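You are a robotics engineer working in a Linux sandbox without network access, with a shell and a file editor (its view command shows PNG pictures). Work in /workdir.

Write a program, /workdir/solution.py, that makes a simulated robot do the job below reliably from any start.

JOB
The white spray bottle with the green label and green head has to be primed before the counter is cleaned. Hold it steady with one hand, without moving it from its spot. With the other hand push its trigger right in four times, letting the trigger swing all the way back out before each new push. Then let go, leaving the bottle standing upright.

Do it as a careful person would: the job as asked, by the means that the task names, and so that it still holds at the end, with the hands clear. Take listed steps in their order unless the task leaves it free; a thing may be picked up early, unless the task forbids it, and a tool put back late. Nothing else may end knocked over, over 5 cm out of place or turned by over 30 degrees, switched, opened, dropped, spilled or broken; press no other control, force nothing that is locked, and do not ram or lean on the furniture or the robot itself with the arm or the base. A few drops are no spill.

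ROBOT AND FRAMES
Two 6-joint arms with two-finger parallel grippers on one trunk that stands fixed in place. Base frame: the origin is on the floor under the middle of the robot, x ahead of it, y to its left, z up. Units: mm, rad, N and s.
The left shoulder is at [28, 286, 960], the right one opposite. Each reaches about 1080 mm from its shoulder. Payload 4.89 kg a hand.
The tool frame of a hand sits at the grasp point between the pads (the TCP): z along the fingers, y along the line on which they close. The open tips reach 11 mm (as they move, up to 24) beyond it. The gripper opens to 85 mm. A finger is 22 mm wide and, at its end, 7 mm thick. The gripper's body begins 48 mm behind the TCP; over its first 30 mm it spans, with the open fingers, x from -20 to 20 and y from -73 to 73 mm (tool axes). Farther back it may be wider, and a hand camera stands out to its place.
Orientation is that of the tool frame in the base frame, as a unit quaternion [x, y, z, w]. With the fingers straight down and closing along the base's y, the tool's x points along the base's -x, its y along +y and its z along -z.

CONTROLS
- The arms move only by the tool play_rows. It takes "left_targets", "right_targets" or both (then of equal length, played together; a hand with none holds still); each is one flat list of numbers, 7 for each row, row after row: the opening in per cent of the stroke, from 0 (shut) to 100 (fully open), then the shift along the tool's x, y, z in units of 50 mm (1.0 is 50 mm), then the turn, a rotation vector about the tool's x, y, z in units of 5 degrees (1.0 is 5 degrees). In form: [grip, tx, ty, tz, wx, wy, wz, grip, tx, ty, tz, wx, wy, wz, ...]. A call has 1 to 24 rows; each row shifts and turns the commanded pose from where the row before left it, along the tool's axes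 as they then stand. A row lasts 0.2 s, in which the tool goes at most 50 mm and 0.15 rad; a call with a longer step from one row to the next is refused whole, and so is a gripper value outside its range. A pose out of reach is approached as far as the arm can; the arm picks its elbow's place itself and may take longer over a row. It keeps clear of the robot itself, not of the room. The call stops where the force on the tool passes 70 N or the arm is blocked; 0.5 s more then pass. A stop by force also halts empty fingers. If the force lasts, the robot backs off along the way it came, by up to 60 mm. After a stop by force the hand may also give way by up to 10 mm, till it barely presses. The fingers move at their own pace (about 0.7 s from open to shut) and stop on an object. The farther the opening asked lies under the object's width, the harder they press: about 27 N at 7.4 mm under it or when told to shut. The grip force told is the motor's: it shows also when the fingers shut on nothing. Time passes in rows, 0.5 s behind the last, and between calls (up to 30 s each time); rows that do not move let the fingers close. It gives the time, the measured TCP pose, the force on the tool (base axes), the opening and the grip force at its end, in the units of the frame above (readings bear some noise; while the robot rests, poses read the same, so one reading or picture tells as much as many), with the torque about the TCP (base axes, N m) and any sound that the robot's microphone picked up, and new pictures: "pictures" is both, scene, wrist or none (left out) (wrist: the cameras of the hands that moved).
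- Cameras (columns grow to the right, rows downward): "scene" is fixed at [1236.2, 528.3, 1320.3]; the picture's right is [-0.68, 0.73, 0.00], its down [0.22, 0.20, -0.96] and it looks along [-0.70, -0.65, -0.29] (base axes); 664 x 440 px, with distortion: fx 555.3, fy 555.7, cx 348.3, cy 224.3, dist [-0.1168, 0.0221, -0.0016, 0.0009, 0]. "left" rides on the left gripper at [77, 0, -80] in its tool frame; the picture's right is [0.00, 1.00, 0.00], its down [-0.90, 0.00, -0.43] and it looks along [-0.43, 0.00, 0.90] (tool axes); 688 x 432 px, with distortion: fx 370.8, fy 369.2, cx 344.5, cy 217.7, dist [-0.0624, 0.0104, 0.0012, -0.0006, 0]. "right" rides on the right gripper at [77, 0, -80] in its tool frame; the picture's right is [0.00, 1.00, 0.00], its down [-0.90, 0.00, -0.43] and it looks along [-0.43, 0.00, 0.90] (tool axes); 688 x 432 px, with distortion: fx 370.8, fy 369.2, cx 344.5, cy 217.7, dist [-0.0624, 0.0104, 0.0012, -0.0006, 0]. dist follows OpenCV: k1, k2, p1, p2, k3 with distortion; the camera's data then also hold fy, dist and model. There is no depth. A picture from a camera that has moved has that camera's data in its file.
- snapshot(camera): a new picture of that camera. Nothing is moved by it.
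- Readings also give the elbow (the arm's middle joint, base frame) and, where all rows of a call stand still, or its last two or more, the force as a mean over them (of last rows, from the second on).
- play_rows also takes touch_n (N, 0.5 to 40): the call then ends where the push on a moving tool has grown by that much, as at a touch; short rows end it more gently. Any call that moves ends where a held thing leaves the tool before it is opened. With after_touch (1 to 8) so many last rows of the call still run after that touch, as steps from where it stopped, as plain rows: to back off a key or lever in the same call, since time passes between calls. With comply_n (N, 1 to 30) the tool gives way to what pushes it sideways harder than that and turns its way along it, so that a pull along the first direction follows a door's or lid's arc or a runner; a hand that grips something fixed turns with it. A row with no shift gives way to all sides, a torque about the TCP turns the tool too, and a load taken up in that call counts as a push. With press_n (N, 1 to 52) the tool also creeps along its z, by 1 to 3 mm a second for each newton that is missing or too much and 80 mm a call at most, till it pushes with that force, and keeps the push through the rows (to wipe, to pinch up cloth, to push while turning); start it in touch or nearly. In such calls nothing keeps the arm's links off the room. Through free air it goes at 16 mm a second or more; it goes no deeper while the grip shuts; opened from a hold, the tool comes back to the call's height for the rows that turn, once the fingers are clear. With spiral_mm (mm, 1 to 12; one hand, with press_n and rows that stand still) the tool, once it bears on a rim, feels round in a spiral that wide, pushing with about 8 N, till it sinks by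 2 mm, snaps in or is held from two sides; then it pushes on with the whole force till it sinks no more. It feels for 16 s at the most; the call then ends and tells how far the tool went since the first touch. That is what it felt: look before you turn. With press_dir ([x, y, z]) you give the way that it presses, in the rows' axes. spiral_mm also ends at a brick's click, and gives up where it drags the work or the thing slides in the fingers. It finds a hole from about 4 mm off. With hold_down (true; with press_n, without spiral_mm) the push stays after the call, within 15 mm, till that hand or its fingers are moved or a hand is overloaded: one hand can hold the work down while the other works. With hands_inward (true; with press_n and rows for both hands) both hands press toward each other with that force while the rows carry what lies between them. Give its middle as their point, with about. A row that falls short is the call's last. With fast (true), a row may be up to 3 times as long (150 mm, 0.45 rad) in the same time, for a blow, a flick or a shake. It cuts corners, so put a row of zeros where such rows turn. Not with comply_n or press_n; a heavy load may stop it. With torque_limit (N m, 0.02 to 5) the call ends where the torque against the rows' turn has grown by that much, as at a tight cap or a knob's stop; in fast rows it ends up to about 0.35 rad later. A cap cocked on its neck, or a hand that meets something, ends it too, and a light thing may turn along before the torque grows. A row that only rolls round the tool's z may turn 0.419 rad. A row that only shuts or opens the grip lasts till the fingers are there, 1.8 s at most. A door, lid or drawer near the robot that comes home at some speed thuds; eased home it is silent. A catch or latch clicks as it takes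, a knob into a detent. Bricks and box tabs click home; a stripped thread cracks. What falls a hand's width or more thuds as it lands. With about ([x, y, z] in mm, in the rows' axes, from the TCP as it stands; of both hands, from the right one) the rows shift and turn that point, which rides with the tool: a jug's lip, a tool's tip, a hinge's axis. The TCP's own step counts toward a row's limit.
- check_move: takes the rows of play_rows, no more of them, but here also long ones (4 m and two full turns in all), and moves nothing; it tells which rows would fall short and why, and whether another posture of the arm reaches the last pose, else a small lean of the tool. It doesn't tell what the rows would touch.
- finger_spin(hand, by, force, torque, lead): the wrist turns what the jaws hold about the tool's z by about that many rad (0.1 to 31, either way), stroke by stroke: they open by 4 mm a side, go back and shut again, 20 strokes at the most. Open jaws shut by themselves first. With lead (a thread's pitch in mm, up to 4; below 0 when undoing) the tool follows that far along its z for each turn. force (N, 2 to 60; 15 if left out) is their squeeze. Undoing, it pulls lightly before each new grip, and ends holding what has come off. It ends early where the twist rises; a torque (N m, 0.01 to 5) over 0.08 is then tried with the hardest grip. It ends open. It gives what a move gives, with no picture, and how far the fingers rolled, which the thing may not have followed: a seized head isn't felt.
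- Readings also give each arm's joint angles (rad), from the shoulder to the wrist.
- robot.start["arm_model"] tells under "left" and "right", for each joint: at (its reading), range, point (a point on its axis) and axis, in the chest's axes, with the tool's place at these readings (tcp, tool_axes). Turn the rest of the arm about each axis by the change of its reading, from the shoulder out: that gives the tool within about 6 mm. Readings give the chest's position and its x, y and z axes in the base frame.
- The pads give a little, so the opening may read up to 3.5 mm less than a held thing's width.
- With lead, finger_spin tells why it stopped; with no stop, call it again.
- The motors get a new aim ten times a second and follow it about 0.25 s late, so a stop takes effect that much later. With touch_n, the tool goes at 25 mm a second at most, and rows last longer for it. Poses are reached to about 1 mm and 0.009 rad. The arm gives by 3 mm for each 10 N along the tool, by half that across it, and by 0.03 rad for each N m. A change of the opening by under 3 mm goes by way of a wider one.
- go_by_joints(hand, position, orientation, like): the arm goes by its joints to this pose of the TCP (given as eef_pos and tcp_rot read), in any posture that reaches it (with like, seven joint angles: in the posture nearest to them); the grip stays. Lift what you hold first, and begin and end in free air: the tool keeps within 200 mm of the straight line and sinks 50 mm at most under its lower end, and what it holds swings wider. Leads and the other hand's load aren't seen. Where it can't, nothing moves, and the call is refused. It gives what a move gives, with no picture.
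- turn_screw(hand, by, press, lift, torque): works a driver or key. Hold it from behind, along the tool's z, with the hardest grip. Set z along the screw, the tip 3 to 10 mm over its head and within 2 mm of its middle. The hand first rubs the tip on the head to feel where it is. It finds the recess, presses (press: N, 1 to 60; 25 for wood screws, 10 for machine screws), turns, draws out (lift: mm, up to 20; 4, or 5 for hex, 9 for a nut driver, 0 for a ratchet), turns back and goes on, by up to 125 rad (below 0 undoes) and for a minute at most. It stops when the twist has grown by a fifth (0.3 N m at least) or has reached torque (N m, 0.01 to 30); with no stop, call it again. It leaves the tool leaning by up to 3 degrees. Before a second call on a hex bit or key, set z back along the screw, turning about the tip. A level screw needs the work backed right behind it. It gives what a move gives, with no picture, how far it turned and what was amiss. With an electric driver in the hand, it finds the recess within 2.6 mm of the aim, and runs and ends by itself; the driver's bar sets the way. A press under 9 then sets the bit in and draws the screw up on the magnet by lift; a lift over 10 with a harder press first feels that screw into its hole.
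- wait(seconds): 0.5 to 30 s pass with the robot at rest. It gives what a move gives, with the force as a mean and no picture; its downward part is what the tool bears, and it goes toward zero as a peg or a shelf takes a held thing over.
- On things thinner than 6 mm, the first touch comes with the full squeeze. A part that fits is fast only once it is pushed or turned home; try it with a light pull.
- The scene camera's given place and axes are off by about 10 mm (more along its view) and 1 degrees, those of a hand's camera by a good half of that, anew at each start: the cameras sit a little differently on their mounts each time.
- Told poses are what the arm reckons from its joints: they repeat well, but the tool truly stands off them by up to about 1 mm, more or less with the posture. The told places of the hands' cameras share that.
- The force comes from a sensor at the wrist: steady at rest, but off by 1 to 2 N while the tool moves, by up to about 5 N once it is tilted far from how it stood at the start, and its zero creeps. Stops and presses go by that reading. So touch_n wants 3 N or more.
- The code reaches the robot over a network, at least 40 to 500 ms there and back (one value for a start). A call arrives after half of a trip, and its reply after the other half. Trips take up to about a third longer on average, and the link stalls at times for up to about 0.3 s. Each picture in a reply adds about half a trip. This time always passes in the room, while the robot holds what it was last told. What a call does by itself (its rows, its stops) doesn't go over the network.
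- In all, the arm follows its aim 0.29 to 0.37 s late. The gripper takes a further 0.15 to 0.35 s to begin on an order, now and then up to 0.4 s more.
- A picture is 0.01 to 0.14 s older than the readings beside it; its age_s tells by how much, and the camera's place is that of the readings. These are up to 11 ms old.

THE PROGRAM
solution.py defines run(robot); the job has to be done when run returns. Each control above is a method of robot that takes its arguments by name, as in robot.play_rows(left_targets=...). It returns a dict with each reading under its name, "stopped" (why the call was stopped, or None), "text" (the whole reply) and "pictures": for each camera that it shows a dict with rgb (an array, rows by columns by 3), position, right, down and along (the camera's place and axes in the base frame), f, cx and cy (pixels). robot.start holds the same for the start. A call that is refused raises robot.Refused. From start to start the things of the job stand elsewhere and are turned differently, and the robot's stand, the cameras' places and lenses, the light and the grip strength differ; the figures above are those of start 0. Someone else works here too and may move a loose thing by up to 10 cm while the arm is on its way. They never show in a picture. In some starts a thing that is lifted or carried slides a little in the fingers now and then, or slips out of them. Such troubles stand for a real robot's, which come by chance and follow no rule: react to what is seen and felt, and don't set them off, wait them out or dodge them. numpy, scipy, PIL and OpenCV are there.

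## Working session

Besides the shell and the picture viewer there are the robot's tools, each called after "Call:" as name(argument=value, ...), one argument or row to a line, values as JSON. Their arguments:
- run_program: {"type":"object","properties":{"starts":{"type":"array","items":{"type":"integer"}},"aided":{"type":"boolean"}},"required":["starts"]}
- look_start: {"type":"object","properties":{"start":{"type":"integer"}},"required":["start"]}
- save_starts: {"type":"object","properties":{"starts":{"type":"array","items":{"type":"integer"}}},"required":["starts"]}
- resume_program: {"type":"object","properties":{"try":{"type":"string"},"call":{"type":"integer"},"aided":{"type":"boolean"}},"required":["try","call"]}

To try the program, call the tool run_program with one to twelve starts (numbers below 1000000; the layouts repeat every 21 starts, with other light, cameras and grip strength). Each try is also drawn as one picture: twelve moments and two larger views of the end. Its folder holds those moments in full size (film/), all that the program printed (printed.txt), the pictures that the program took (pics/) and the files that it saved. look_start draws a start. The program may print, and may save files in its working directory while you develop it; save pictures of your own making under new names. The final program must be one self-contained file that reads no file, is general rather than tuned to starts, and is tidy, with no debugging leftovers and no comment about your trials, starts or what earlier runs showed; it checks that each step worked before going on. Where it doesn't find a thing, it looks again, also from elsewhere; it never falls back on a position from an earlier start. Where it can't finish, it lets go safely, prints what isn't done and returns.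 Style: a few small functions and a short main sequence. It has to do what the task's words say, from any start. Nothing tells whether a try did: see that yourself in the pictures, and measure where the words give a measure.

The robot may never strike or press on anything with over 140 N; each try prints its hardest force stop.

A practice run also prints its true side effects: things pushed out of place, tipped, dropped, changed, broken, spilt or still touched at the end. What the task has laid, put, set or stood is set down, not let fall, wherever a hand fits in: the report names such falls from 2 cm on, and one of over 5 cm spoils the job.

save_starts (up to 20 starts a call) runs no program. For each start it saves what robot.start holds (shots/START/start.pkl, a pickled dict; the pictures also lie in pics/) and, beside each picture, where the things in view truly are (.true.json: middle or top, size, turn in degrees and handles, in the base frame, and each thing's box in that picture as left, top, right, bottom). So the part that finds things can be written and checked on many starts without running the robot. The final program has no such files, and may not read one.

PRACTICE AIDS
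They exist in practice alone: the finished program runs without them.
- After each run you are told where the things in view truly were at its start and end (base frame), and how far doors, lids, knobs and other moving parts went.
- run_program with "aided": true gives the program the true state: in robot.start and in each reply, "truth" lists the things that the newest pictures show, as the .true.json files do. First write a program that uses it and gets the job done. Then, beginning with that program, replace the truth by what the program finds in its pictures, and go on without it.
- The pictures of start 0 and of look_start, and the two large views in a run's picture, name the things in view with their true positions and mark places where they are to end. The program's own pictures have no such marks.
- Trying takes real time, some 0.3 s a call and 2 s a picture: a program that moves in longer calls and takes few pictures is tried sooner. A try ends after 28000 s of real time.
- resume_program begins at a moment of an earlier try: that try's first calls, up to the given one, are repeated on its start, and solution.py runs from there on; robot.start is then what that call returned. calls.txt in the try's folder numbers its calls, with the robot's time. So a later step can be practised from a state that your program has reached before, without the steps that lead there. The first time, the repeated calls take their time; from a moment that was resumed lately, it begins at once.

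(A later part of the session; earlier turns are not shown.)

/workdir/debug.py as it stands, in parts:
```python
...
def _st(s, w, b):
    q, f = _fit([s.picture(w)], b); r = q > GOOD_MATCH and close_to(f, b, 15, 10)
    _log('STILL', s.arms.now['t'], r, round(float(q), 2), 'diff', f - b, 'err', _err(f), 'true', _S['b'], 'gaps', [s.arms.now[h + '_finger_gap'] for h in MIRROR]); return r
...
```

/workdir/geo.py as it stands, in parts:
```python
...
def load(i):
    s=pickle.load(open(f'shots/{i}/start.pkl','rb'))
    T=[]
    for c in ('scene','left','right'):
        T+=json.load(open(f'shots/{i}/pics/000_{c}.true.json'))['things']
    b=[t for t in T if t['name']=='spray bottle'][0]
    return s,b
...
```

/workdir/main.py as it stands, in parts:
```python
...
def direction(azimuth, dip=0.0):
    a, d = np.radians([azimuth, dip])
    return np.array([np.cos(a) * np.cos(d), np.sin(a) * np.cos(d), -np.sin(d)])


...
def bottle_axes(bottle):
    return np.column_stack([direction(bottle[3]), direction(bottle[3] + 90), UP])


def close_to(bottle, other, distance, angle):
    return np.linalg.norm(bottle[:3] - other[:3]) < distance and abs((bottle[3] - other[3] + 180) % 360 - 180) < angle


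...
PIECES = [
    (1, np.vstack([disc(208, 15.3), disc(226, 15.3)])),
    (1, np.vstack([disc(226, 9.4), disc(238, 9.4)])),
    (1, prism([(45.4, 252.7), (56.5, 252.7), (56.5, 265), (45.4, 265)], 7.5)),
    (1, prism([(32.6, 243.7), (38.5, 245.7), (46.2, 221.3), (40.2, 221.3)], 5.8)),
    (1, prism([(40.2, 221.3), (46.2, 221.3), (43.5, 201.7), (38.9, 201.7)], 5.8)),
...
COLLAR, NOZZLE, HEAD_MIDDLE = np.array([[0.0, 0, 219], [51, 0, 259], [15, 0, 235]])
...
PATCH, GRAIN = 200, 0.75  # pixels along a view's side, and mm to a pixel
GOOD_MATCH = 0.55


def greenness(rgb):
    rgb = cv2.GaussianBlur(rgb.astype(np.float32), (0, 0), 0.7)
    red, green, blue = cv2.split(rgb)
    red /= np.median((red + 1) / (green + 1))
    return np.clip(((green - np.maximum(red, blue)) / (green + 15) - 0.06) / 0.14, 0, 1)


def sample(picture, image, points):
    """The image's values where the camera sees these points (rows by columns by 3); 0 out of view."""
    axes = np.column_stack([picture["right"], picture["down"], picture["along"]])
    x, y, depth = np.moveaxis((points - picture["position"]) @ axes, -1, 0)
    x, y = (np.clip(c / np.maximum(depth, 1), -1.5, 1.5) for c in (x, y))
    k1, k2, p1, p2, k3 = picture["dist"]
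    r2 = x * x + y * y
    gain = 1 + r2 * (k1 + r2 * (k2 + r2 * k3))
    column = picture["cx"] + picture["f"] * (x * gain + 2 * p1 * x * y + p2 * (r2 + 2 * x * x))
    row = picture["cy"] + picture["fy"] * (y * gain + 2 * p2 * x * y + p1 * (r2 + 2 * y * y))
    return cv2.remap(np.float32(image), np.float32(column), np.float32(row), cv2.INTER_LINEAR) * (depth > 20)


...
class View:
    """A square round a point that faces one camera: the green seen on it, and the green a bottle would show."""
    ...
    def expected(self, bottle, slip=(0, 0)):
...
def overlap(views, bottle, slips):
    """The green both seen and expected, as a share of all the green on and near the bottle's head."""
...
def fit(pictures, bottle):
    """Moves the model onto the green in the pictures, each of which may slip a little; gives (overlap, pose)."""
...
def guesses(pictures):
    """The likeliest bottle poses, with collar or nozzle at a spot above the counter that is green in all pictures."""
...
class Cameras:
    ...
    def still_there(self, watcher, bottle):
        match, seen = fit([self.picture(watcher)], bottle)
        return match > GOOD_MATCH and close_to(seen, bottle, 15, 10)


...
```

Call:
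run_program(
  starts=[204,205,206,207,208,209,210,211,212,213,214,215],
  aided=true,
)

```text
start 204: the program ran to its end; ended at 155 s after 102 calls; force stops 0; side effects: none; picture: runs/009_start204/film.png
truly, at the start (base frame, mm): spray bottle middle [824.0, 320.0, 1035.0], turned -25.0 degrees; spray bottle trigger middle [790.0, 335.0, 1125.0], turned to -0.0 degrees (shut 0.0, open 20.0)
truly, at the end (base frame, mm): spray bottle middle [824.0, 319.0, 1035.0], turned -24.0 degrees; spray bottle trigger middle [791.0, 334.0, 1125.0], turned to -0.0 degrees (shut 0.0, open 20.0); lane five send button middle [979.0, 156.0, 902.0], slid to -0.0 (shut 0.0, open 2.0); lane four send button middle [961.0, 388.0, 902.0], slid to -0.0 (shut 0.0, open 2.0)
truly, parts that move: spray bottle trigger turns from 0 (shut) to 20 (open) degrees: -0 at the start, -0 to 20 on the way, -0 at the end; lane four send button slides from 0 (shut) to 2 (open) mm: -0 at the start, -0 to -0 on the way, -0 at the end; lane five send button slides from 0 (shut) to 2 (open) mm: -0 at the start, -0 to -0 on the way, -0 at the end; lane three send button slides from 0 (shut) to 2 (open) mm: -0 at the start, -0 to -0 on the way, -0 at the end
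The bottle is primed and stands on its spot.

start 205: the program ran to its end; ended at 147 s after 88 calls; force stops 0; side effects: none; picture: runs/009_start205/film.png
truly, at the start (base frame, mm): spray bottle middle [873.0, -110.0, 1035.0], turned -30.0 degrees; spray bottle trigger middle [841.0, -92.0, 1125.0], turned to -0.0 degrees (shut 0.0, open 20.0); coaster middle [700.0, -420.0, 915.0], turned -76.0 degrees; coaster middle [700.0, -420.0, 909.0], turned -83.0 degrees; sponge middle [670.0, -210.0, 916.0]; coaster middle [700.0, -420.0, 903.0], turned -90.0 degrees; sugar syrup pump middle [965.0, -410.0, 1093.0], slid to -0.0 (shut 0.0, open 18.0); kitchen scale middle [730.0, -650.0, 909.0], turned -90.0 degrees; bar power switch middle [568.0, -400.0, 702.0], turned to 90.0 degrees (shut 0.0, open 90.0)
truly, at the end (base frame, mm): spray bottle middle [873.0, -109.0, 1035.0], turned -30.0 degrees; spray bottle trigger middle [842.0, -91.0, 1125.0], turned to -0.0 degrees (shut 0.0, open 20.0); sponge middle [670.0, -210.0, 916.0]; coaster middle [700.0, -420.0, 915.0], turned -76.0 degrees; coaster middle [700.0, -420.0, 909.0], turned -83.0 degrees; lane six send button middle [963.0, -127.0, 902.0], slid to -0.0 (shut 0.0, open 2.0); coaster middle [700.0, -420.0, 903.0], turned -90.0 degrees; sugar syrup pump middle [965.0, -410.0, 1093.0], slid to -0.0 (shut 0.0, open 18.0)
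truly, parts that move: spray bottle trigger turns from 0 (shut) to 20 (open) degrees: -0 at the start, -0 to 20 on the way, -0 at the end; sugar syrup pump slides from 0 (shut) to 18 (open) mm: -0 at the start, -0 to -0 on the way, -0 at the end; bar power switch turns from 0 (shut) to 90 (open) degrees: 90 at the start, 90 to 90 on the way, 90 at the end; lane six send button slides from 0 (shut) to 2 (open) mm: -0 at the start, -0 to -0 on the way, -0 at the end; lane five send button slides from 0 (shut) to 2 (open) mm: -0 at the start, -0 to -0 on the way, -0 at the end
The bottle is primed and stands on its spot.

start 206: the program ran to its end; ended at 159 s after 104 calls; force stops 0; side effects: none; picture: runs/009_start206/film.png
truly, at the start (base frame, mm): spray bottle middle [852.0, -32.0, 1035.0], turned -154.0 degrees; spray bottle trigger middle [885.0, -16.0, 1125.0], turned to -0.0 degrees (shut 0.0, open 20.0); sponge middle [720.0, -210.0, 916.0]; coaster middle [750.0, -420.0, 915.0], turned -76.0 degrees; coaster middle [750.0, -420.0, 909.0], turned -83.0 degrees; coaster middle [750.0, -420.0, 903.0], turned -90.0 degrees; lane four send button middle [961.0, 338.0, 902.0], slid to -0.0 (shut 0.0, open 2.0); lane five send button middle [979.0, 106.0, 902.0], slid to -0.0 (shut 0.0, open 2.0)
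truly, at the end (base frame, mm): spray bottle middle [849.0, -32.0, 1035.0], turned -154.0 degrees; spray bottle trigger middle [882.0, -16.0, 1125.0], turned to -0.0 degrees (shut 0.0, open 20.0); lane five send button middle [979.0, 106.0, 902.0], slid to -0.0 (shut 0.0, open 2.0); lane four send button middle [961.0, 338.0, 902.0], slid to -0.0 (shut 0.0, open 2.0); lane six send button middle [1013.0, -127.0, 902.0], slid to -0.0 (shut 0.0, open 2.0); sponge middle [720.0, -210.0, 916.0]
truly, parts that move: spray bottle trigger turns from 0 (shut) to 20 (open) degrees: -0 at the start, -0 to 20 on the way, -0 at the end; lane four send button slides from 0 (shut) to 2 (open) mm: -0 at the start, -0 to -0 on the way, -0 at the end; lane five send button slides from 0 (shut) to 2 (open) mm: -0 at the start, -0 to -0 on the way, -0 at the end; lane six send button slides from 0 (shut) to 2 (open) mm: -0 at the start, -0 to -0 on the way, -0 at the end; sugar syrup pump slides from 0 (shut) to 18 (open) mm: -0 at the start, -0 to -0 on the way, -0 at the end
The bottle is primed and stands on its spot.

start 207: the program ran to its end; ended at 135 s after 94 calls; force stops 0; side effects: none; picture: runs/009_start207/film.png
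truly, at the start (base frame, mm): spray bottle middle [798.0, 107.0, 1035.0], turned 83.0 degrees; spray bottle trigger middle [793.0, 70.0, 1125.0], turned to -0.0 degrees (shut 0.0, open 20.0); sponge middle [770.0, -160.0, 916.0]; coaster middle [800.0, -370.0, 915.0], turned -76.0 degrees; coaster middle [800.0, -370.0, 909.0], turned -83.0 degrees; coaster middle [800.0, -370.0, 903.0], turned -90.0 degrees
truly, at the end (base frame, mm): spray bottle middle [799.0, 108.0, 1035.0], turned 84.0 degrees; spray bottle trigger middle [795.0, 71.0, 1125.0], turned to -0.0 degrees (shut 0.0, open 20.0); sponge middle [770.0, -160.0, 916.0]
truly, parts that move: spray bottle trigger turns from 0 (shut) to 20 (open) degrees: -0 at the start, -0 to 20 on the way, -0 at the end; lane five send button slides from 0 (shut) to 2 (open) mm: -0 at the start, -0 to -0 on the way, -0 at the end; lane four send button slides from 0 (shut) to 2 (open) mm: -0 at the start, -0 to -0 on the way, -0 at the end; lane six send button slides from 0 (shut) to 2 (open) mm: -0 at the start, -0 to -0 on the way, -0 at the end
The bottle is primed and stands on its spot.

start 208: the program ran to its end; ended at 135 s after 94 calls; force stops 0; side effects: none; picture: runs/009_start208/film.png
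truly, at the start (base frame, mm): spray bottle middle [655.0, 212.0, 1035.0], turned 92.0 degrees; spray bottle trigger middle [657.0, 175.0, 1125.0], turned to -0.0 degrees (shut 0.0, open 20.0); sponge middle [720.0, -260.0, 916.0]
truly, at the end (base frame, mm): spray bottle middle [656.0, 212.0, 1035.0], turned 93.0 degrees; spray bottle trigger middle [658.0, 176.0, 1125.0], turned to -0.0 degrees (shut 0.0, open 20.0)
truly, parts that move: spray bottle trigger turns from 0 (shut) to 20 (open) degrees: -0 at the start, -0 to 20 on the way, -0 at the end; lane four send button slides from 0 (shut) to 2 (open) mm: -0 at the start, -0 to -0 on the way, -0 at the end; lane five send button slides from 0 (shut) to 2 (open) mm: -0 at the start, -0 to -0 on the way, -0 at the end
The bottle is primed and stands on its spot.

start 209: the program ran to its end; ended at 151 s after 94 calls; force stops 0; side effects: none; picture: runs/009_start209/film.png
truly, at the start (base frame, mm): spray bottle middle [647.0, 58.0, 1035.0], turned 89.0 degrees; spray bottle trigger middle [647.0, 22.0, 1125.0], turned to -0.0 degrees (shut 0.0, open 20.0); sponge middle [720.0, -160.0, 916.0]; coaster middle [750.0, -370.0, 915.0], turned -76.0 degrees; coaster middle [750.0, -370.0, 909.0], turned -83.0 degrees; coaster middle [750.0, -370.0, 903.0], turned -90.0 degrees
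truly, at the end (base frame, mm): spray bottle middle [647.0, 59.0, 1035.0], turned 89.0 degrees; spray bottle trigger middle [647.0, 23.0, 1125.0], turned to -0.0 degrees (shut 0.0, open 20.0); sponge middle [720.0, -160.0, 916.0]; coaster middle [750.0, -370.0, 915.0], turned -76.0 degrees
truly, parts that move: spray bottle trigger turns from 0 (shut) to 20 (open) degrees: -0 at the start, -0 to 20 on the way, -0 at the end; lane five send button slides from 0 (shut) to 2 (open) mm: -0 at the start, -0 to -0 on the way, -0 at the end; lane six send button slides from 0 (shut) to 2 (open) mm: -0 at the start, -0 to -0 on the way, -0 at the end
The bottle is primed and stands on its spot.

start 210: the program ran to its end; ended at 141 s after 94 calls; force stops 0; side effects: none; picture: runs/009_start210/film.png
truly, at the start (base frame, mm): spray bottle middle [897.0, 21.0, 1035.0], turned -32.0 degrees; spray bottle trigger middle [866.0, 41.0, 1125.0], turned to -0.0 degrees (shut 0.0, open 20.0); sponge middle [720.0, -160.0, 916.0]; coaster middle [750.0, -370.0, 915.0], turned -76.0 degrees; coaster middle [750.0, -370.0, 909.0], turned -83.0 degrees; coaster middle [750.0, -370.0, 903.0], turned -90.0 degrees
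truly, at the end (base frame, mm): spray bottle middle [898.0, 21.0, 1035.0], turned -32.0 degrees; spray bottle trigger middle [867.0, 41.0, 1125.0], turned to -0.0 degrees (shut 0.0, open 20.0); sponge middle [720.0, -160.0, 916.0]; lane five send button middle [979.0, 156.0, 902.0], slid to -0.0 (shut 0.0, open 2.0); lane six send button middle [1013.0, -77.0, 902.0], slid to -0.0 (shut 0.0, open 2.0); coaster middle [750.0, -370.0, 915.0], turned -76.0 degrees; coaster middle [750.0, -370.0, 909.0], turned -83.0 degrees; coaster middle [750.0, -370.0, 903.0], turned -90.0 degrees
truly, parts that move: spray bottle trigger turns from 0 (shut) to 20 (open) degrees: -0 at the start, -0 to 20 on the way, -0 at the end; lane five send button slides from 0 (shut) to 2 (open) mm: -0 at the start, -0 to -0 on the way, -0 at the end; lane six send button slides from 0 (shut) to 2 (open) mm: -0 at the start, -0 to -0 on the way, -0 at the end; sugar syrup pump slides from 0 (shut) to 18 (open) mm: -0 at the start, -0 to -0 on the way, -0 at the end
The bottle is primed and stands on its spot.

start 211: the program ran to its end; ended at 146 s after 90 calls; force stops 0; side effects: none; picture: runs/009_start211/film.png
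truly, at the start (base frame, mm): spray bottle middle [859.0, 214.0, 1035.0], turned -6.0 degrees; spray bottle trigger middle [822.0, 218.0, 1125.0], turned to -0.0 degrees (shut 0.0, open 20.0); sponge middle [670.0, -160.0, 916.0]; coaster middle [700.0, -370.0, 915.0], turned -76.0 degrees; coaster middle [700.0, -370.0, 909.0], turned -83.0 degrees; coaster middle [700.0, -370.0, 903.0], turned -90.0 degrees; lane four send button middle [911.0, 389.0, 902.0], slid to -0.0 (shut 0.0, open 2.0); lane three send button middle [907.0, 620.0, 902.0], slid to -0.0 (shut 0.0, open 2.0)
truly, at the end (base frame, mm): spray bottle middle [859.0, 214.0, 1035.0], turned -5.0 degrees; spray bottle trigger middle [823.0, 218.0, 1125.0], turned to -0.0 degrees (shut 0.0, open 20.0); lane five send button middle [929.0, 156.0, 902.0], slid to -0.0 (shut 0.0, open 2.0); sponge middle [670.0, -160.0, 916.0]; lane six send button middle [963.0, -77.0, 902.0], slid to -0.0 (shut 0.0, open 2.0); lane four send button middle [911.0, 389.0, 902.0], slid to -0.0 (shut 0.0, open 2.0)
truly, parts that move: spray bottle trigger turns from 0 (shut) to 20 (open) degrees: -0 at the start, -0 to 20 on the way, -0 at the end; lane four send button slides from 0 (shut) to 2 (open) mm: -0 at the start, -0 to -0 on the way, -0 at the end; lane three send button slides from 0 (shut) to 2 (open) mm: -0 at the start, -0 to -0 on the way, -0 at the end; lane five send button slides from 0 (shut) to 2 (open) mm: -0 at the start, -0 to -0 on the way, -0 at the end; lane six send button slides from 0 (shut) to 2 (open) mm: -0 at the start, -0 to -0 on the way, -0 at the end
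The bottle is primed and stands on its spot.

start 212: the program ran to its end; ended at 135 s after 96 calls; force stops 0; side effects: none; picture: runs/009_start212/film.png
truly, at the start (base frame, mm): spray bottle middle [749.0, 140.0, 1035.0], turned 148.0 degrees; spray bottle trigger middle [780.0, 120.0, 1125.0], turned to -0.0 degrees (shut 0.0, open 20.0); sponge middle [770.0, -260.0, 916.0]
truly, at the end (base frame, mm): spray bottle middle [748.0, 140.0, 1035.0], turned 149.0 degrees; spray bottle trigger middle [779.0, 121.0, 1125.0], turned to -0.0 degrees (shut 0.0, open 20.0); sponge middle [770.0, -260.0, 916.0]; lane five send button middle [1029.0, 56.0, 902.0], slid to -0.0 (shut 0.0, open 2.0); lane six send button middle [1063.0, -177.0, 902.0], slid to -0.0 (shut 0.0, open 2.0)
truly, parts that move: spray bottle trigger turns from 0 (shut) to 20 (open) degrees: -0 at the start, -0 to 20 on the way, -0 at the end; lane five send button slides from 0 (shut) to 2 (open) mm: -0 at the start, -0 to -0 on the way, -0 at the end; lane six send button slides from 0 (shut) to 2 (open) mm: -0 at the start, -0 to -0 on the way, -0 at the end; lane four send button slides from 0 (shut) to 2 (open) mm: -0 at the start, -0 to -0 on the way, -0 at the end
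The bottle is primed and stands on its spot.

start 213: the program ran to its end; ended at 160 s after 100 calls; force stops 0; side effects: none; picture: runs/009_start213/film.png
truly, at the start (base frame, mm): spray bottle middle [755.0, -50.0, 1035.0], turned -105.0 degrees; spray bottle trigger middle [764.0, -14.0, 1125.0], turned to -0.0 degrees (shut 0.0, open 20.0); sponge middle [670.0, -210.0, 916.0]; coaster middle [700.0, -420.0, 915.0], turned -76.0 degrees; coaster middle [700.0, -420.0, 909.0], turned -83.0 degrees; coaster middle [700.0, -420.0, 903.0], turned -90.0 degrees
truly, at the end (base frame, mm): spray bottle middle [754.0, -53.0, 1035.0], turned -105.0 degrees; spray bottle trigger middle [764.0, -18.0, 1125.0], turned to -0.0 degrees (shut 0.0, open 20.0); lane five send button middle [929.0, 106.0, 902.0], slid to -0.0 (shut 0.0, open 2.0); sponge middle [670.0, -210.0, 916.0]; lane four send button middle [911.0, 339.0, 902.0], slid to -0.0 (shut 0.0, open 2.0); sugar syrup pump middle [965.0, -410.0, 1093.0], slid to -0.0 (shut 0.0, open 18.0); lane six send button middle [963.0, -127.0, 902.0], slid to -0.0 (shut 0.0, open 2.0)
truly, parts that move: spray bottle trigger turns from 0 (shut) to 20 (open) degrees: -0 at the start, -0 to 20 on the way, -0 at the end; sugar syrup pump slides from 0 (shut) to 18 (open) mm: -0 at the start, -0 to -0 on the way, -0 at the end; lane six send button slides from 0 (shut) to 2 (open) mm: -0 at the start, -0 to -0 on the way, -0 at the end; lane five send button slides from 0 (shut) to 2 (open) mm: -0 at the start, -0 to -0 on the way, -0 at the end; lane four send button slides from 0 (shut) to 2 (open) mm: -0 at the start, -0 to -0 on the way, -0 at the end
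The bottle is primed and stands on its spot.

start 214: the program ran to its end; ended at 179 s after 98 calls; force stops 0; side effects: none; picture: runs/009_start214/film.png
truly, at the start (base frame, mm): spray bottle middle [642.0, -63.0, 1035.0], turned -64.0 degrees; spray bottle trigger middle [626.0, -30.0, 1125.0], turned to -0.0 degrees (shut 0.0, open 20.0); sponge middle [670.0, -210.0, 916.0]; coaster middle [700.0, -420.0, 915.0], turned -76.0 degrees; coaster middle [700.0, -420.0, 909.0], turned -83.0 degrees; coaster middle [700.0, -420.0, 903.0], turned -90.0 degrees
truly, at the end (base frame, mm): spray bottle middle [642.0, -64.0, 1035.0], turned -63.0 degrees; spray bottle trigger middle [625.0, -31.0, 1125.0], turned to -0.0 degrees (shut 0.0, open 20.0); sponge middle [670.0, -210.0, 916.0]
truly, parts that move: spray bottle trigger turns from 0 (shut) to 20 (open) degrees: -0 at the start, -0 to 20 on the way, -0 at the end; lane five send button slides from 0 (shut) to 2 (open) mm: -0 at the start, -0 to -0 on the way, -0 at the end; lane six send button slides from 0 (shut) to 2 (open) mm: -0 at the start, -0 to -0 on the way, -0 at the end
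The bottle is primed and stands on its spot.

start 215: the program ran to its end; ended at 158 s after 92 calls; force stops 0; side effects: none; picture: runs/009_start215/film.png
truly, at the start (base frame, mm): spray bottle middle [628.0, -55.0, 1035.0], turned -32.0 degrees; spray bottle trigger middle [597.0, -35.0, 1125.0], turned to -0.0 degrees (shut 0.0, open 20.0); sponge middle [670.0, -210.0, 916.0]; coaster middle [700.0, -420.0, 915.0], turned -76.0 degrees; coaster middle [700.0, -420.0, 909.0], turned -83.0 degrees; coaster middle [700.0, -420.0, 903.0], turned -90.0 degrees
truly, at the end (base frame, mm): spray bottle middle [629.0, -55.0, 1035.0], turned -32.0 degrees; spray bottle trigger middle [598.0, -35.0, 1125.0], turned to -0.0 degrees (shut 0.0, open 20.0); sponge middle [670.0, -210.0, 916.0]
truly, parts that move: spray bottle trigger turns from 0 (shut) to 20 (open) degrees: -0 at the start, -0 to 20 on the way, -0 at the end; lane six send button slides from 0 (shut) to 2 (open) mm: -0 at the start, -0 to -0 on the way, -0 at the end; lane five send button slides from 0 (shut) to 2 (open) mm: -0 at the start, -0 to -0 on the way, -0 at the end
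The bottle is primed and stands on its spot.
```

```bash
cd /workdir && python summ2.py 'runs/009_*'
```

```text
009_start204 find 0.80(14/1) 0.77(4/1)  still q>=0.75 d<=2/1 n4 stroke 12.2-13.7 free>=9.0 F<=15 in>=20.0 out<=-0.0 clicks 4
009_start205 find 0.81(8/0) 0.82(2/0)  still q>=0.76 d<=4/3 n4 stroke 11.7-12.5 free>=7.1 F<=15 in>=20.0 out<=-0.0 clicks 4
009_start206 find 0.70(9/0) 0.82(1/1)  still q>=0.86 d<=7/2 n4 stroke 12.5-13.8 free>=9.8 F<=18 in>=20.0 out<=-0.0 clicks 4
009_start207 find 0.73(2/2) 0.80(1/1)  still q>=0.77 d<=4/1 n4 stroke 11.6-12.4 free>=6.9 F<=15 in>=20.0 out<=-0.0 clicks 4
009_start208 find 0.82(1/1) 0.78(1/1)  still q>=0.78 d<=3/2 n4 stroke 12.1-12.6 free>=8.3 F<=15 in>=20.0 out<=-0.0 clicks 4
009_start209 find 0.80(3/2) 0.79(1/0)  still q>=0.81 d<=3/2 n4 stroke 11.7-12.2 free>=7.8 F<=15 in>=20.0 out<=-0.0 clicks 4
009_start210 find 0.77(5/0) 0.85(3/0)  still q>=0.82 d<=3/1 n4 stroke 11.8-12.3 free>=9.3 F<=17 in>=20.0 out<=-0.0 clicks 4
009_start211 find 0.83(6/0) 0.83(1/1)  still q>=0.84 d<=5/2 n4 stroke 11.9-12.6 free>=6.9 F<=15 in>=20.0 out<=-0.0 clicks 4
009_start212 find 0.76(3/3) 0.83(2/1)  still q>=0.87 d<=6/4 n4 stroke 13.0-14.2 free>=8.4 F<=15 in>=20.0 out<=-0.0 clicks 4
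009_start213 find 0.79(10/2) 0.82(2/0)  still q>=0.84 d<=3/1 n4 stroke 12.5-13.4 free>=9.1 F<=16 in>=20.0 out<=-0.0 clicks 4
009_start214 find 0.83(2/0) 0.74(3/0)  still q>=0.70 d<=3/1 n4 stroke 12.1-13.2 free>=8.5 F<=16 in>=20.0 out<=-0.0 clicks 4
009_start215 find 0.87(3/1) 0.78(2/0)  still q>=0.76 d<=3/2 n4 stroke 11.9-12.4 free>=6.7 F<=16 in>=20.0 out<=-0.0 clicks 4
```

```bash
cd /workdir && cat > tstress.py <<'E'
import pickle,glob,sys,re
from main import *
np.set_printoptions(precision=2,suppress=True,linewidth=200)
rng=np.random.default_rng(0)
def perr(f,t): return np.r_[(f[:3]-t[:3])@bottle_axes(t),(f[3]-t[3]+180)%360-180]
def G(p,f=lambda x:x): return dict(p,green=greenness(f(p['rgb'])))
def photo(gain,blur,noise):
    def f(x):
        x=x.astype(np.float32)*np.float32(gain)
        if blur: x=cv2.GaussianBlur(x,(0,0),blur)
        return np.clip(x+rng.normal(size=x.shape)*noise,0,255).astype('uint8')
    return f
runs=[pickle.load(open(d,'rb')) for d in sorted(glob.glob('runs/00[69]_*/pics.pkl'))]
def best(P,exp=None,w=None):
    F=[fit(P,g) for g in guesses(P)[:3]]
    if exp is not None:
        q,f=fit([P[w]],exp); F+=[(q-.1,f),fit(P,exp)]
    return max(F,key=lambda e:e[0],default=(0,np.zeros(4)))
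if sys.argv[1]=='photo':
  for name,f in dict(dark=photo([.5]*3,0,3),bright=photo([1.5]*3,0,0),warm=photo([1.12,1,.88],0,0),cold=photo([.88,1,1.12],0,0),green=photo([.92,1,.92],0,0),purple=photo([1.08,1,1.08],0,0),blur=photo([1]*3,1.3,0),noise=photo([1]*3,0,8)).items():
    R=[]
    for L in runs:
        t=L[0]['b'] if L[0]['b'] is not None else L[2]['b']
        q1,f1=best([G(p,f) for p in L[:2]]); q2,f2=fit([G(p,f) for p in L[2:4]],t+3); q3,f3=fit([G(L[6],f)],t+2)
        R.append([q1,np.linalg.norm(perr(f1,t)[:3]),abs(perr(f1,t)[3]),q2,np.linalg.norm(perr(f2,t)[:3]),q3,np.linalg.norm(perr(f3,t)[:3])])
    R=np.array(R); print(f'{name:7} min',R.min(0)[[0,3,5]],'max err',R.max(0)[[1,2,4,6]],'n<.55',(R[:,[0,3,5]]<.55).sum(0),flush=True)
if sys.argv[1]=='moved':
    bad=[]
    for L in runs:
        p=G(L[4]); t=L[4]['b']
        for k in range(25):
            d=np.append(rng.uniform(22,100)*direction(rng.uniform(0,360)),rng.uniform(-15,15)); q,f=fit([p],t+d)
            if close_to(f,t+d,15,10): bad.append(round(float(q),2))
    print(len(runs)*25,sorted(bad)[::-1][:20])
if sys.argv[1]=='sponge':
    E=[]
    for L in runs:
        t=L[2]['b']; w=0 if L[4]['hand']=='left' else 1
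        for k in range(4):
            P=[G(p) for p in L[2:4]]; h=P[1-w]; g=h['green']
            ys,xs=np.nonzero(g>.5); c=np.array([h['cx'],h['cy']])+rng.uniform(-70,70,2)
            m=np.zeros_like(g); cv2.fillConvexPoly(m,np.int32(cv2.boxPoints((tuple(c),(85,60),rng.uniform(0,180)))),1)
            head=np.zeros_like(g); A=np.column_stack([h['right'],h['down'],h['along']])
            for _,cs in PIECES:
                x=(t[:3]+cs@bottle_axes(t).T-h['position'])@A; cv2.fillConvexPoly(head,cv2.convexHull(np.int32(x[:,:2]/x[:,2:]*h['f']+[h['cx'],h['cy']])),1)
            h['green']=np.maximum(g,m*(1-head))
            q,f=best(P,t+rng.normal(size=4)*3,w); E.append([q,*np.abs(perr(f,t))])
    E=np.array(E); print(E.min(0)[0],np.percentile(E,[50,90,100],axis=0))
E
(python tstress.py photo > s1.txt &  python tstress.py moved; python tstress.py sponge; wait; cat s1.txt)
```

```text
375 []
0.6426677107810974 [[0.79 0.83 1.03 1.21 0.5 ]
 [0.85 2.28 3.33 2.57 2.4 ]
 [0.87 3.32 6.01 3.46 3.15]]
dark    min [0.61 0.43 0.59] max err [15.14  5.57 23.71 13.76] n<.55 [0 1 0]
bright  min [0.57 0.76 0.77] max err [23.34  4.48  4.62  7.54] n<.55 [0 0 0]
warm    min [0.68 0.49 0.46] max err [13.58  2.14  6.32 21.86] n<.55 [0 2 2]
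cold    min [0.71 0.54 0.75] max err [13.84  3.09 21.64  7.76] n<.55 [0 1 0]
green   min [0.71 0.62 0.64] max err [13.73  2.44  4.28  6.47] n<.55 [0 0 0]
purple  min [0.71 0.78 0.77] max err [13.92  2.98  4.35  6.6 ] n<.55 [0 0 0]
blur    min [0.64 0.73 0.69] max err [14.62  3.93  4.74  8.38] n<.55 [0 0 0]
noise   min [0.66 0.66 0.63] max err [12.96  2.9   5.28  8.86] n<.55 [0 0 0]
```

```bash
cd /workdir && cat > tworst.py <<'E'
import sys; sys.argv=['','none']
exec(open('tstress.py').read())
import vdata
runs=[pickle.load(open(d,'rb')) for d in sorted(glob.glob('runs/00[6789]_*/pics.pkl'))]
rows=[]
for L in runs:
    p=L[-2]; t=p['b']; r=[]
    for f in (lambda x:x,photo([.5]*3,0,3),photo([1.12,1,.88],0,0),photo([.88,1,1.12],0,0)):
        P=G(p,f); q,b=fit([P],t+2); V=View(P,t[:3]+bottle_axes(t)@HEAD_MIDDLE)
        rgb=f(p['rgb']); im=np.dstack([View(dict(P,green=rgb[...,k]),t[:3]+bottle_axes(t)@HEAD_MIDDLE).seen for k in range(3)])
        im=np.hstack([(255*(im/255)**.6).astype('uint8'),np.dstack([(V.seen*255).astype('uint8')]*3)]); im=np.ascontiguousarray(im)
        cv2.putText(im,f'{q:.2f}',(205,20),0,.6,(255,0,0),2); r.append((q,im))
    rows.append(r)
rows.sort(key=lambda r:min(q for q,_ in r))
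print(np.array([[q for q,_ in r] for r in rows]).min(0),np.array([[q for q,_ in r] for r in rows]).mean(0))
cv2.imwrite('a.png',np.vstack([np.hstack([im for _,im in r]) for r in rows[:4]])[:,:,::-1])
E
python tworst.py
```

```text
[0.71 0.58 0.47 0.75] [0.82 0.72 0.74 0.81]
```

View /workdir/a.png

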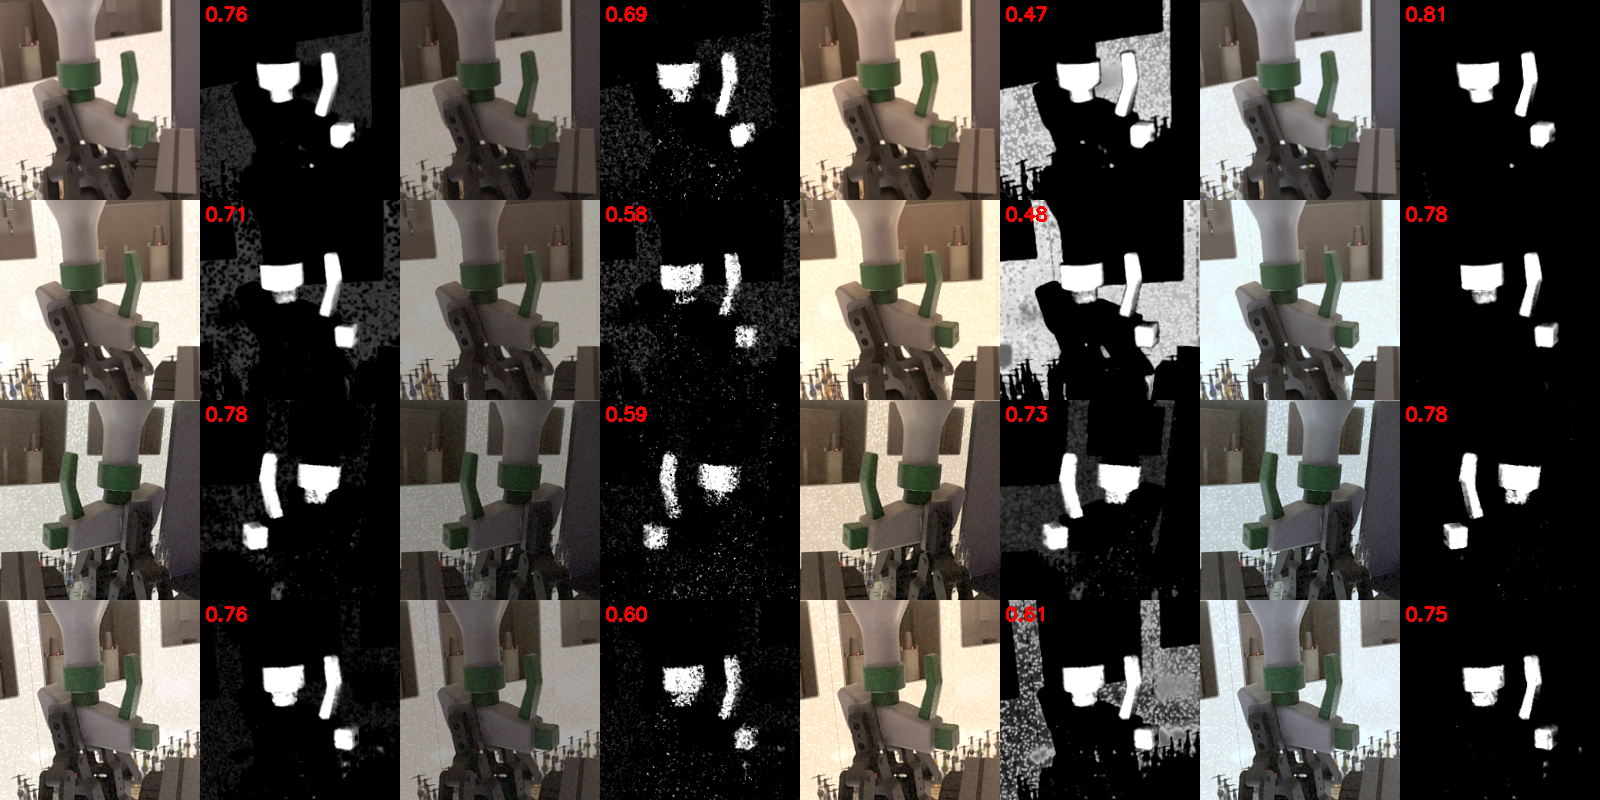

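```bash
cd /workdir && cat > tgreen.py <<'E'
import sys; sys.argv=['','none']
exec(open('tstress.py').read())
runs=[pickle.load(open(d,'rb')) for d in sorted(glob.glob('runs/00[6789]_*/pics.pkl'))]
def mk(power,clip,off=15,lo=.06,span=.14,blue_p=0):
    def g(rgb):
        red,green,blue=cv2.split(cv2.GaussianBlur(rgb.astype(np.float32),(0,0),.7))
        c=np.median((red+1)/(green+1))**power
        red=np.where(red>clip,red,red/c); blue=np.where(blue>clip,blue,blue/np.median((blue+1)/(green+1))**blue_p)
        return np.clip(((green-np.maximum(red,blue))/(green+off)-lo)/span,0,1)
    return g
V=dict(old=mk(1,999),clip=mk(1,235),half=mk(.5,999),halfclip=mk(.5,235),none=mk(0,999),p7clip=mk(.7,235),halfblue=mk(.5,235,blue_p=.5),halfoff8=mk(.5,235,8,.07))
PH=dict(plain=lambda x:x,dark=photo([.5]*3,0,2),bright=photo([1.5]*3,0,0),warm=photo([1.12,1,.88],0,0),cold=photo([.88,1,1.12],0,0),green=photo([.92,1,.92],0,0),purple=photo([1.08,1,1.08],0,0))
items=[]
for L in runs:
    for idx in ([0,1],[-6,-5],[-2]):
        P=[L[i] for i in idx]; t=P[-1]['b']
        if t is None: continue
        Q=[G(p) for p in P]; views=[View(p,t[:3]+bottle_axes(t)@HEAD_MIDDLE) for p in Q]
        import main; keep={}
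        o=main.overlap; main.overlap=lambda v,b,s:keep.update(b=b,s=s) or 0
        fit(Q,t); main.overlap=o
        items.append((P,t,keep['b'],keep['s'],len(idx)+idx[0]))
print('          ',*[f'{k:10}' for k in PH])
for n,g in V.items():
    r=''
    for f in PH.values():
        q=[overlap([View(dict(p,green=g(f(p['rgb']))),t[:3]+bottle_axes(t)@HEAD_MIDDLE) for p in P],b,s) for P,t,b,s,_ in items]
        r+=f' {min(q):.2f}/{np.mean(q):.2f} '
    print(f'{n:10}',r,flush=True)
E
python tgreen.py
```

```text
           plain      dark       bright     warm       cold       green      purple    
old         0.70/0.81  0.62/0.75  0.56/0.79  0.49/0.75  0.69/0.80  0.63/0.79  0.70/0.81 
clip        0.70/0.81  0.60/0.75  0.56/0.79  0.70/0.81  0.69/0.80  0.63/0.79  0.70/0.81 
half        0.62/0.78  0.52/0.70  0.56/0.77  0.54/0.73  0.69/0.80  0.68/0.80  0.57/0.75 
halfclip    0.62/0.78  0.53/0.70  0.56/0.77  0.54/0.74  0.69/0.80  0.68/0.80  0.57/0.75 
none        0.52/0.72  0.39/0.64  0.56/0.74  0.34/0.60  0.68/0.80  0.65/0.79  0.40/0.64 
p7clip      0.65/0.80  0.56/0.73  0.56/0.78  0.62/0.78  0.69/0.80  0.66/0.80  0.63/0.78 
halfblue    0.62/0.78  0.51/0.70  0.56/0.77  0.54/0.74  0.70/0.81  0.68/0.81  0.57/0.75 
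halfoff8    0.63/0.79  0.58/0.75  0.56/0.77  0.56/0.75  0.70/0.81  0.69/0.81  0.59/0.76 
```

```bash
cd /workdir && sed -i 's/^V=dict(.*/V=dict(clip=mk(1,235),c225=mk(1,225),c245=mk(1,245),off8=mk(1,235,8,.07),off8b=mk(1,235,8,.06,.14),blue=mk(1,235,blue_p=1),blue5=mk(1,235,blue_p=.5),lo5=mk(1,235,15,.05,.1))/' tgreen.py && python tgreen.py
```

```text
           plain      dark       bright     warm       cold       green      purple    
clip        0.70/0.81  0.62/0.75  0.56/0.79  0.70/0.81  0.69/0.80  0.63/0.79  0.70/0.81 
c225        0.70/0.81  0.60/0.75  0.56/0.79  0.70/0.81  0.69/0.80  0.68/0.80  0.70/0.81 
c245        0.70/0.81  0.61/0.75  0.56/0.79  0.70/0.80  0.69/0.80  0.63/0.79  0.70/0.81 
off8        0.70/0.82  0.67/0.79  0.56/0.80  0.71/0.82  0.70/0.81  0.65/0.80  0.71/0.82 
off8b       0.71/0.82  0.68/0.79  0.58/0.80  0.71/0.82  0.71/0.82  0.63/0.79  0.72/0.83 
blue        0.70/0.81  0.58/0.73  0.56/0.79  0.70/0.81  0.70/0.81  0.70/0.81  0.70/0.81 
blue5       0.70/0.82  0.60/0.75  0.56/0.79  0.70/0.81  0.70/0.81  0.70/0.82  0.70/0.81 
lo5         0.72/0.82  0.65/0.79  0.62/0.82  0.66/0.81  0.74/0.84  0.56/0.77  0.74/0.84 
```

```bash
cd /workdir && python - <<'E'
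s=open('main.py').read()
a=s.index('def greenness('); b=s.index('def sample(')
s=s[:a]+'''def greenness(rgb):
    """0 to 1 for each pixel, with the colour cast taken out wherever the picture is not burnt out."""
    rgb = cv2.GaussianBlur(rgb.astype(np.float32), (0, 0), 0.7) + 1
    cast = np.median(rgb / rgb[..., 1:2], axis=(0, 1))
    red, green, blue = cv2.split(np.where(rgb > 230, rgb, rgb / cast))
    return np.clip(((green - np.maximum(red, blue)) / (green + 7) - 0.06) / 0.14, 0, 1)


'''+s[b:]
s=s.replace("return match > GOOD_MATCH and close_to(seen, bottle, 15, 10)","return match > FAIR_MATCH and close_to(seen, bottle, 15, 10)")
s=s.replace("GOOD_MATCH = 0.55\n","GOOD_MATCH, FAIR_MATCH = 0.55, 0.4  # overlaps that find the bottle, and that confirm it in a known place\n")
open('main.py','w').write(s)
E
sed -i 's/q > GOOD_MATCH and close_to/q > FAIR_MATCH and close_to/' debug.py
sed -i 's/dict(dark=photo/dict(plain=lambda x:x,dark=photo/' tstress.py
(python tstress.py photo > s1.txt &  python tstress.py moved; python tstress.py sponge; wait; cat s1.txt)
```

```text
375 []
0.7174072265625 [[0.8  0.87 0.98 0.82 0.6 ]
 [0.85 2.52 2.91 2.35 2.3 ]
 [0.87 3.16 5.23 3.22 3.26]]
plain   min [0.72 0.59 0.78] max err [13.72  2.14 17.44  7.02] n<.55 [0 0 0]
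dark    min [0.67 0.48 0.67] max err [17.03  4.19 23.9   8.5 ] n<.55 [0 1 0]
bright  min [0.59 0.79 0.77] max err [24.66  3.44  4.09  5.83] n<.55 [0 0 0]
warm    min [0.73 0.58 0.78] max err [14.12  2.42 17.96  4.87] n<.55 [0 0 0]
cold    min [0.73 0.58 0.78] max err [13.69  2.35 17.95  5.22] n<.55 [0 0 0]
green   min [0.73 0.58 0.76] max err [13.48  2.4  17.62  5.42] n<.55 [0 0 0]
purple  min [0.73 0.59 0.77] max err [13.38  2.06 17.99  5.84] n<.55 [0 0 0]
blur    min [0.67 0.55 0.77] max err [14.76  4.56 20.07  7.5 ] n<.55 [0 0 0]
noise   min [0.67 0.48 0.63] max err [15.76  3.61 23.07 11.16] n<.55 [0 1 0]
```

```bash
cd /workdir && cat > tcase.py <<'E'
import sys; sys.argv=['','none']
exec(open('tstress.py').read())
ims=[]
for d in sorted(glob.glob('runs/00[6789]_*/pics.pkl')):
    L=pickle.load(open(d,'rb')); P=[G(p) for p in L[-6:-4]]; t=P[1]['b']; w=0 if L[-1]['hand']=='left' else 1
    q,f=fit(P,t+3); q2,f2=best(P,t+3,w)
    if q<.75 or np.linalg.norm(perr(f,t)[:3])>5:
        print(d,q,perr(f,t),q2,perr(f2,t))
        for p in P:
            m=t[:3]+bottle_axes(t)@HEAD_MIDDLE; V=View(p,m)
            im=np.dstack([View(dict(p,green=p['rgb'][...,k]),m).seen for k in range(3)]).astype('uint8')
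            ims+=[im,np.dstack([V.expected(f)*255,V.seen*255,V.expected(t)*255]).astype('uint8')]
cv2.imwrite('a.png',cv2.resize(np.vstack([np.hstack(ims[i:i+4]) for i in range(0,len(ims),4)]),None,fx=1.5,fy=1.5)[:,:,::-1])
E
python tcase.py
```

```text
runs/009_start209/pics.pkl 0.5859178 [-10.29  13.57   3.77  10.15] 0.7801712 [-1.75  0.36  1.17  1.16]
```

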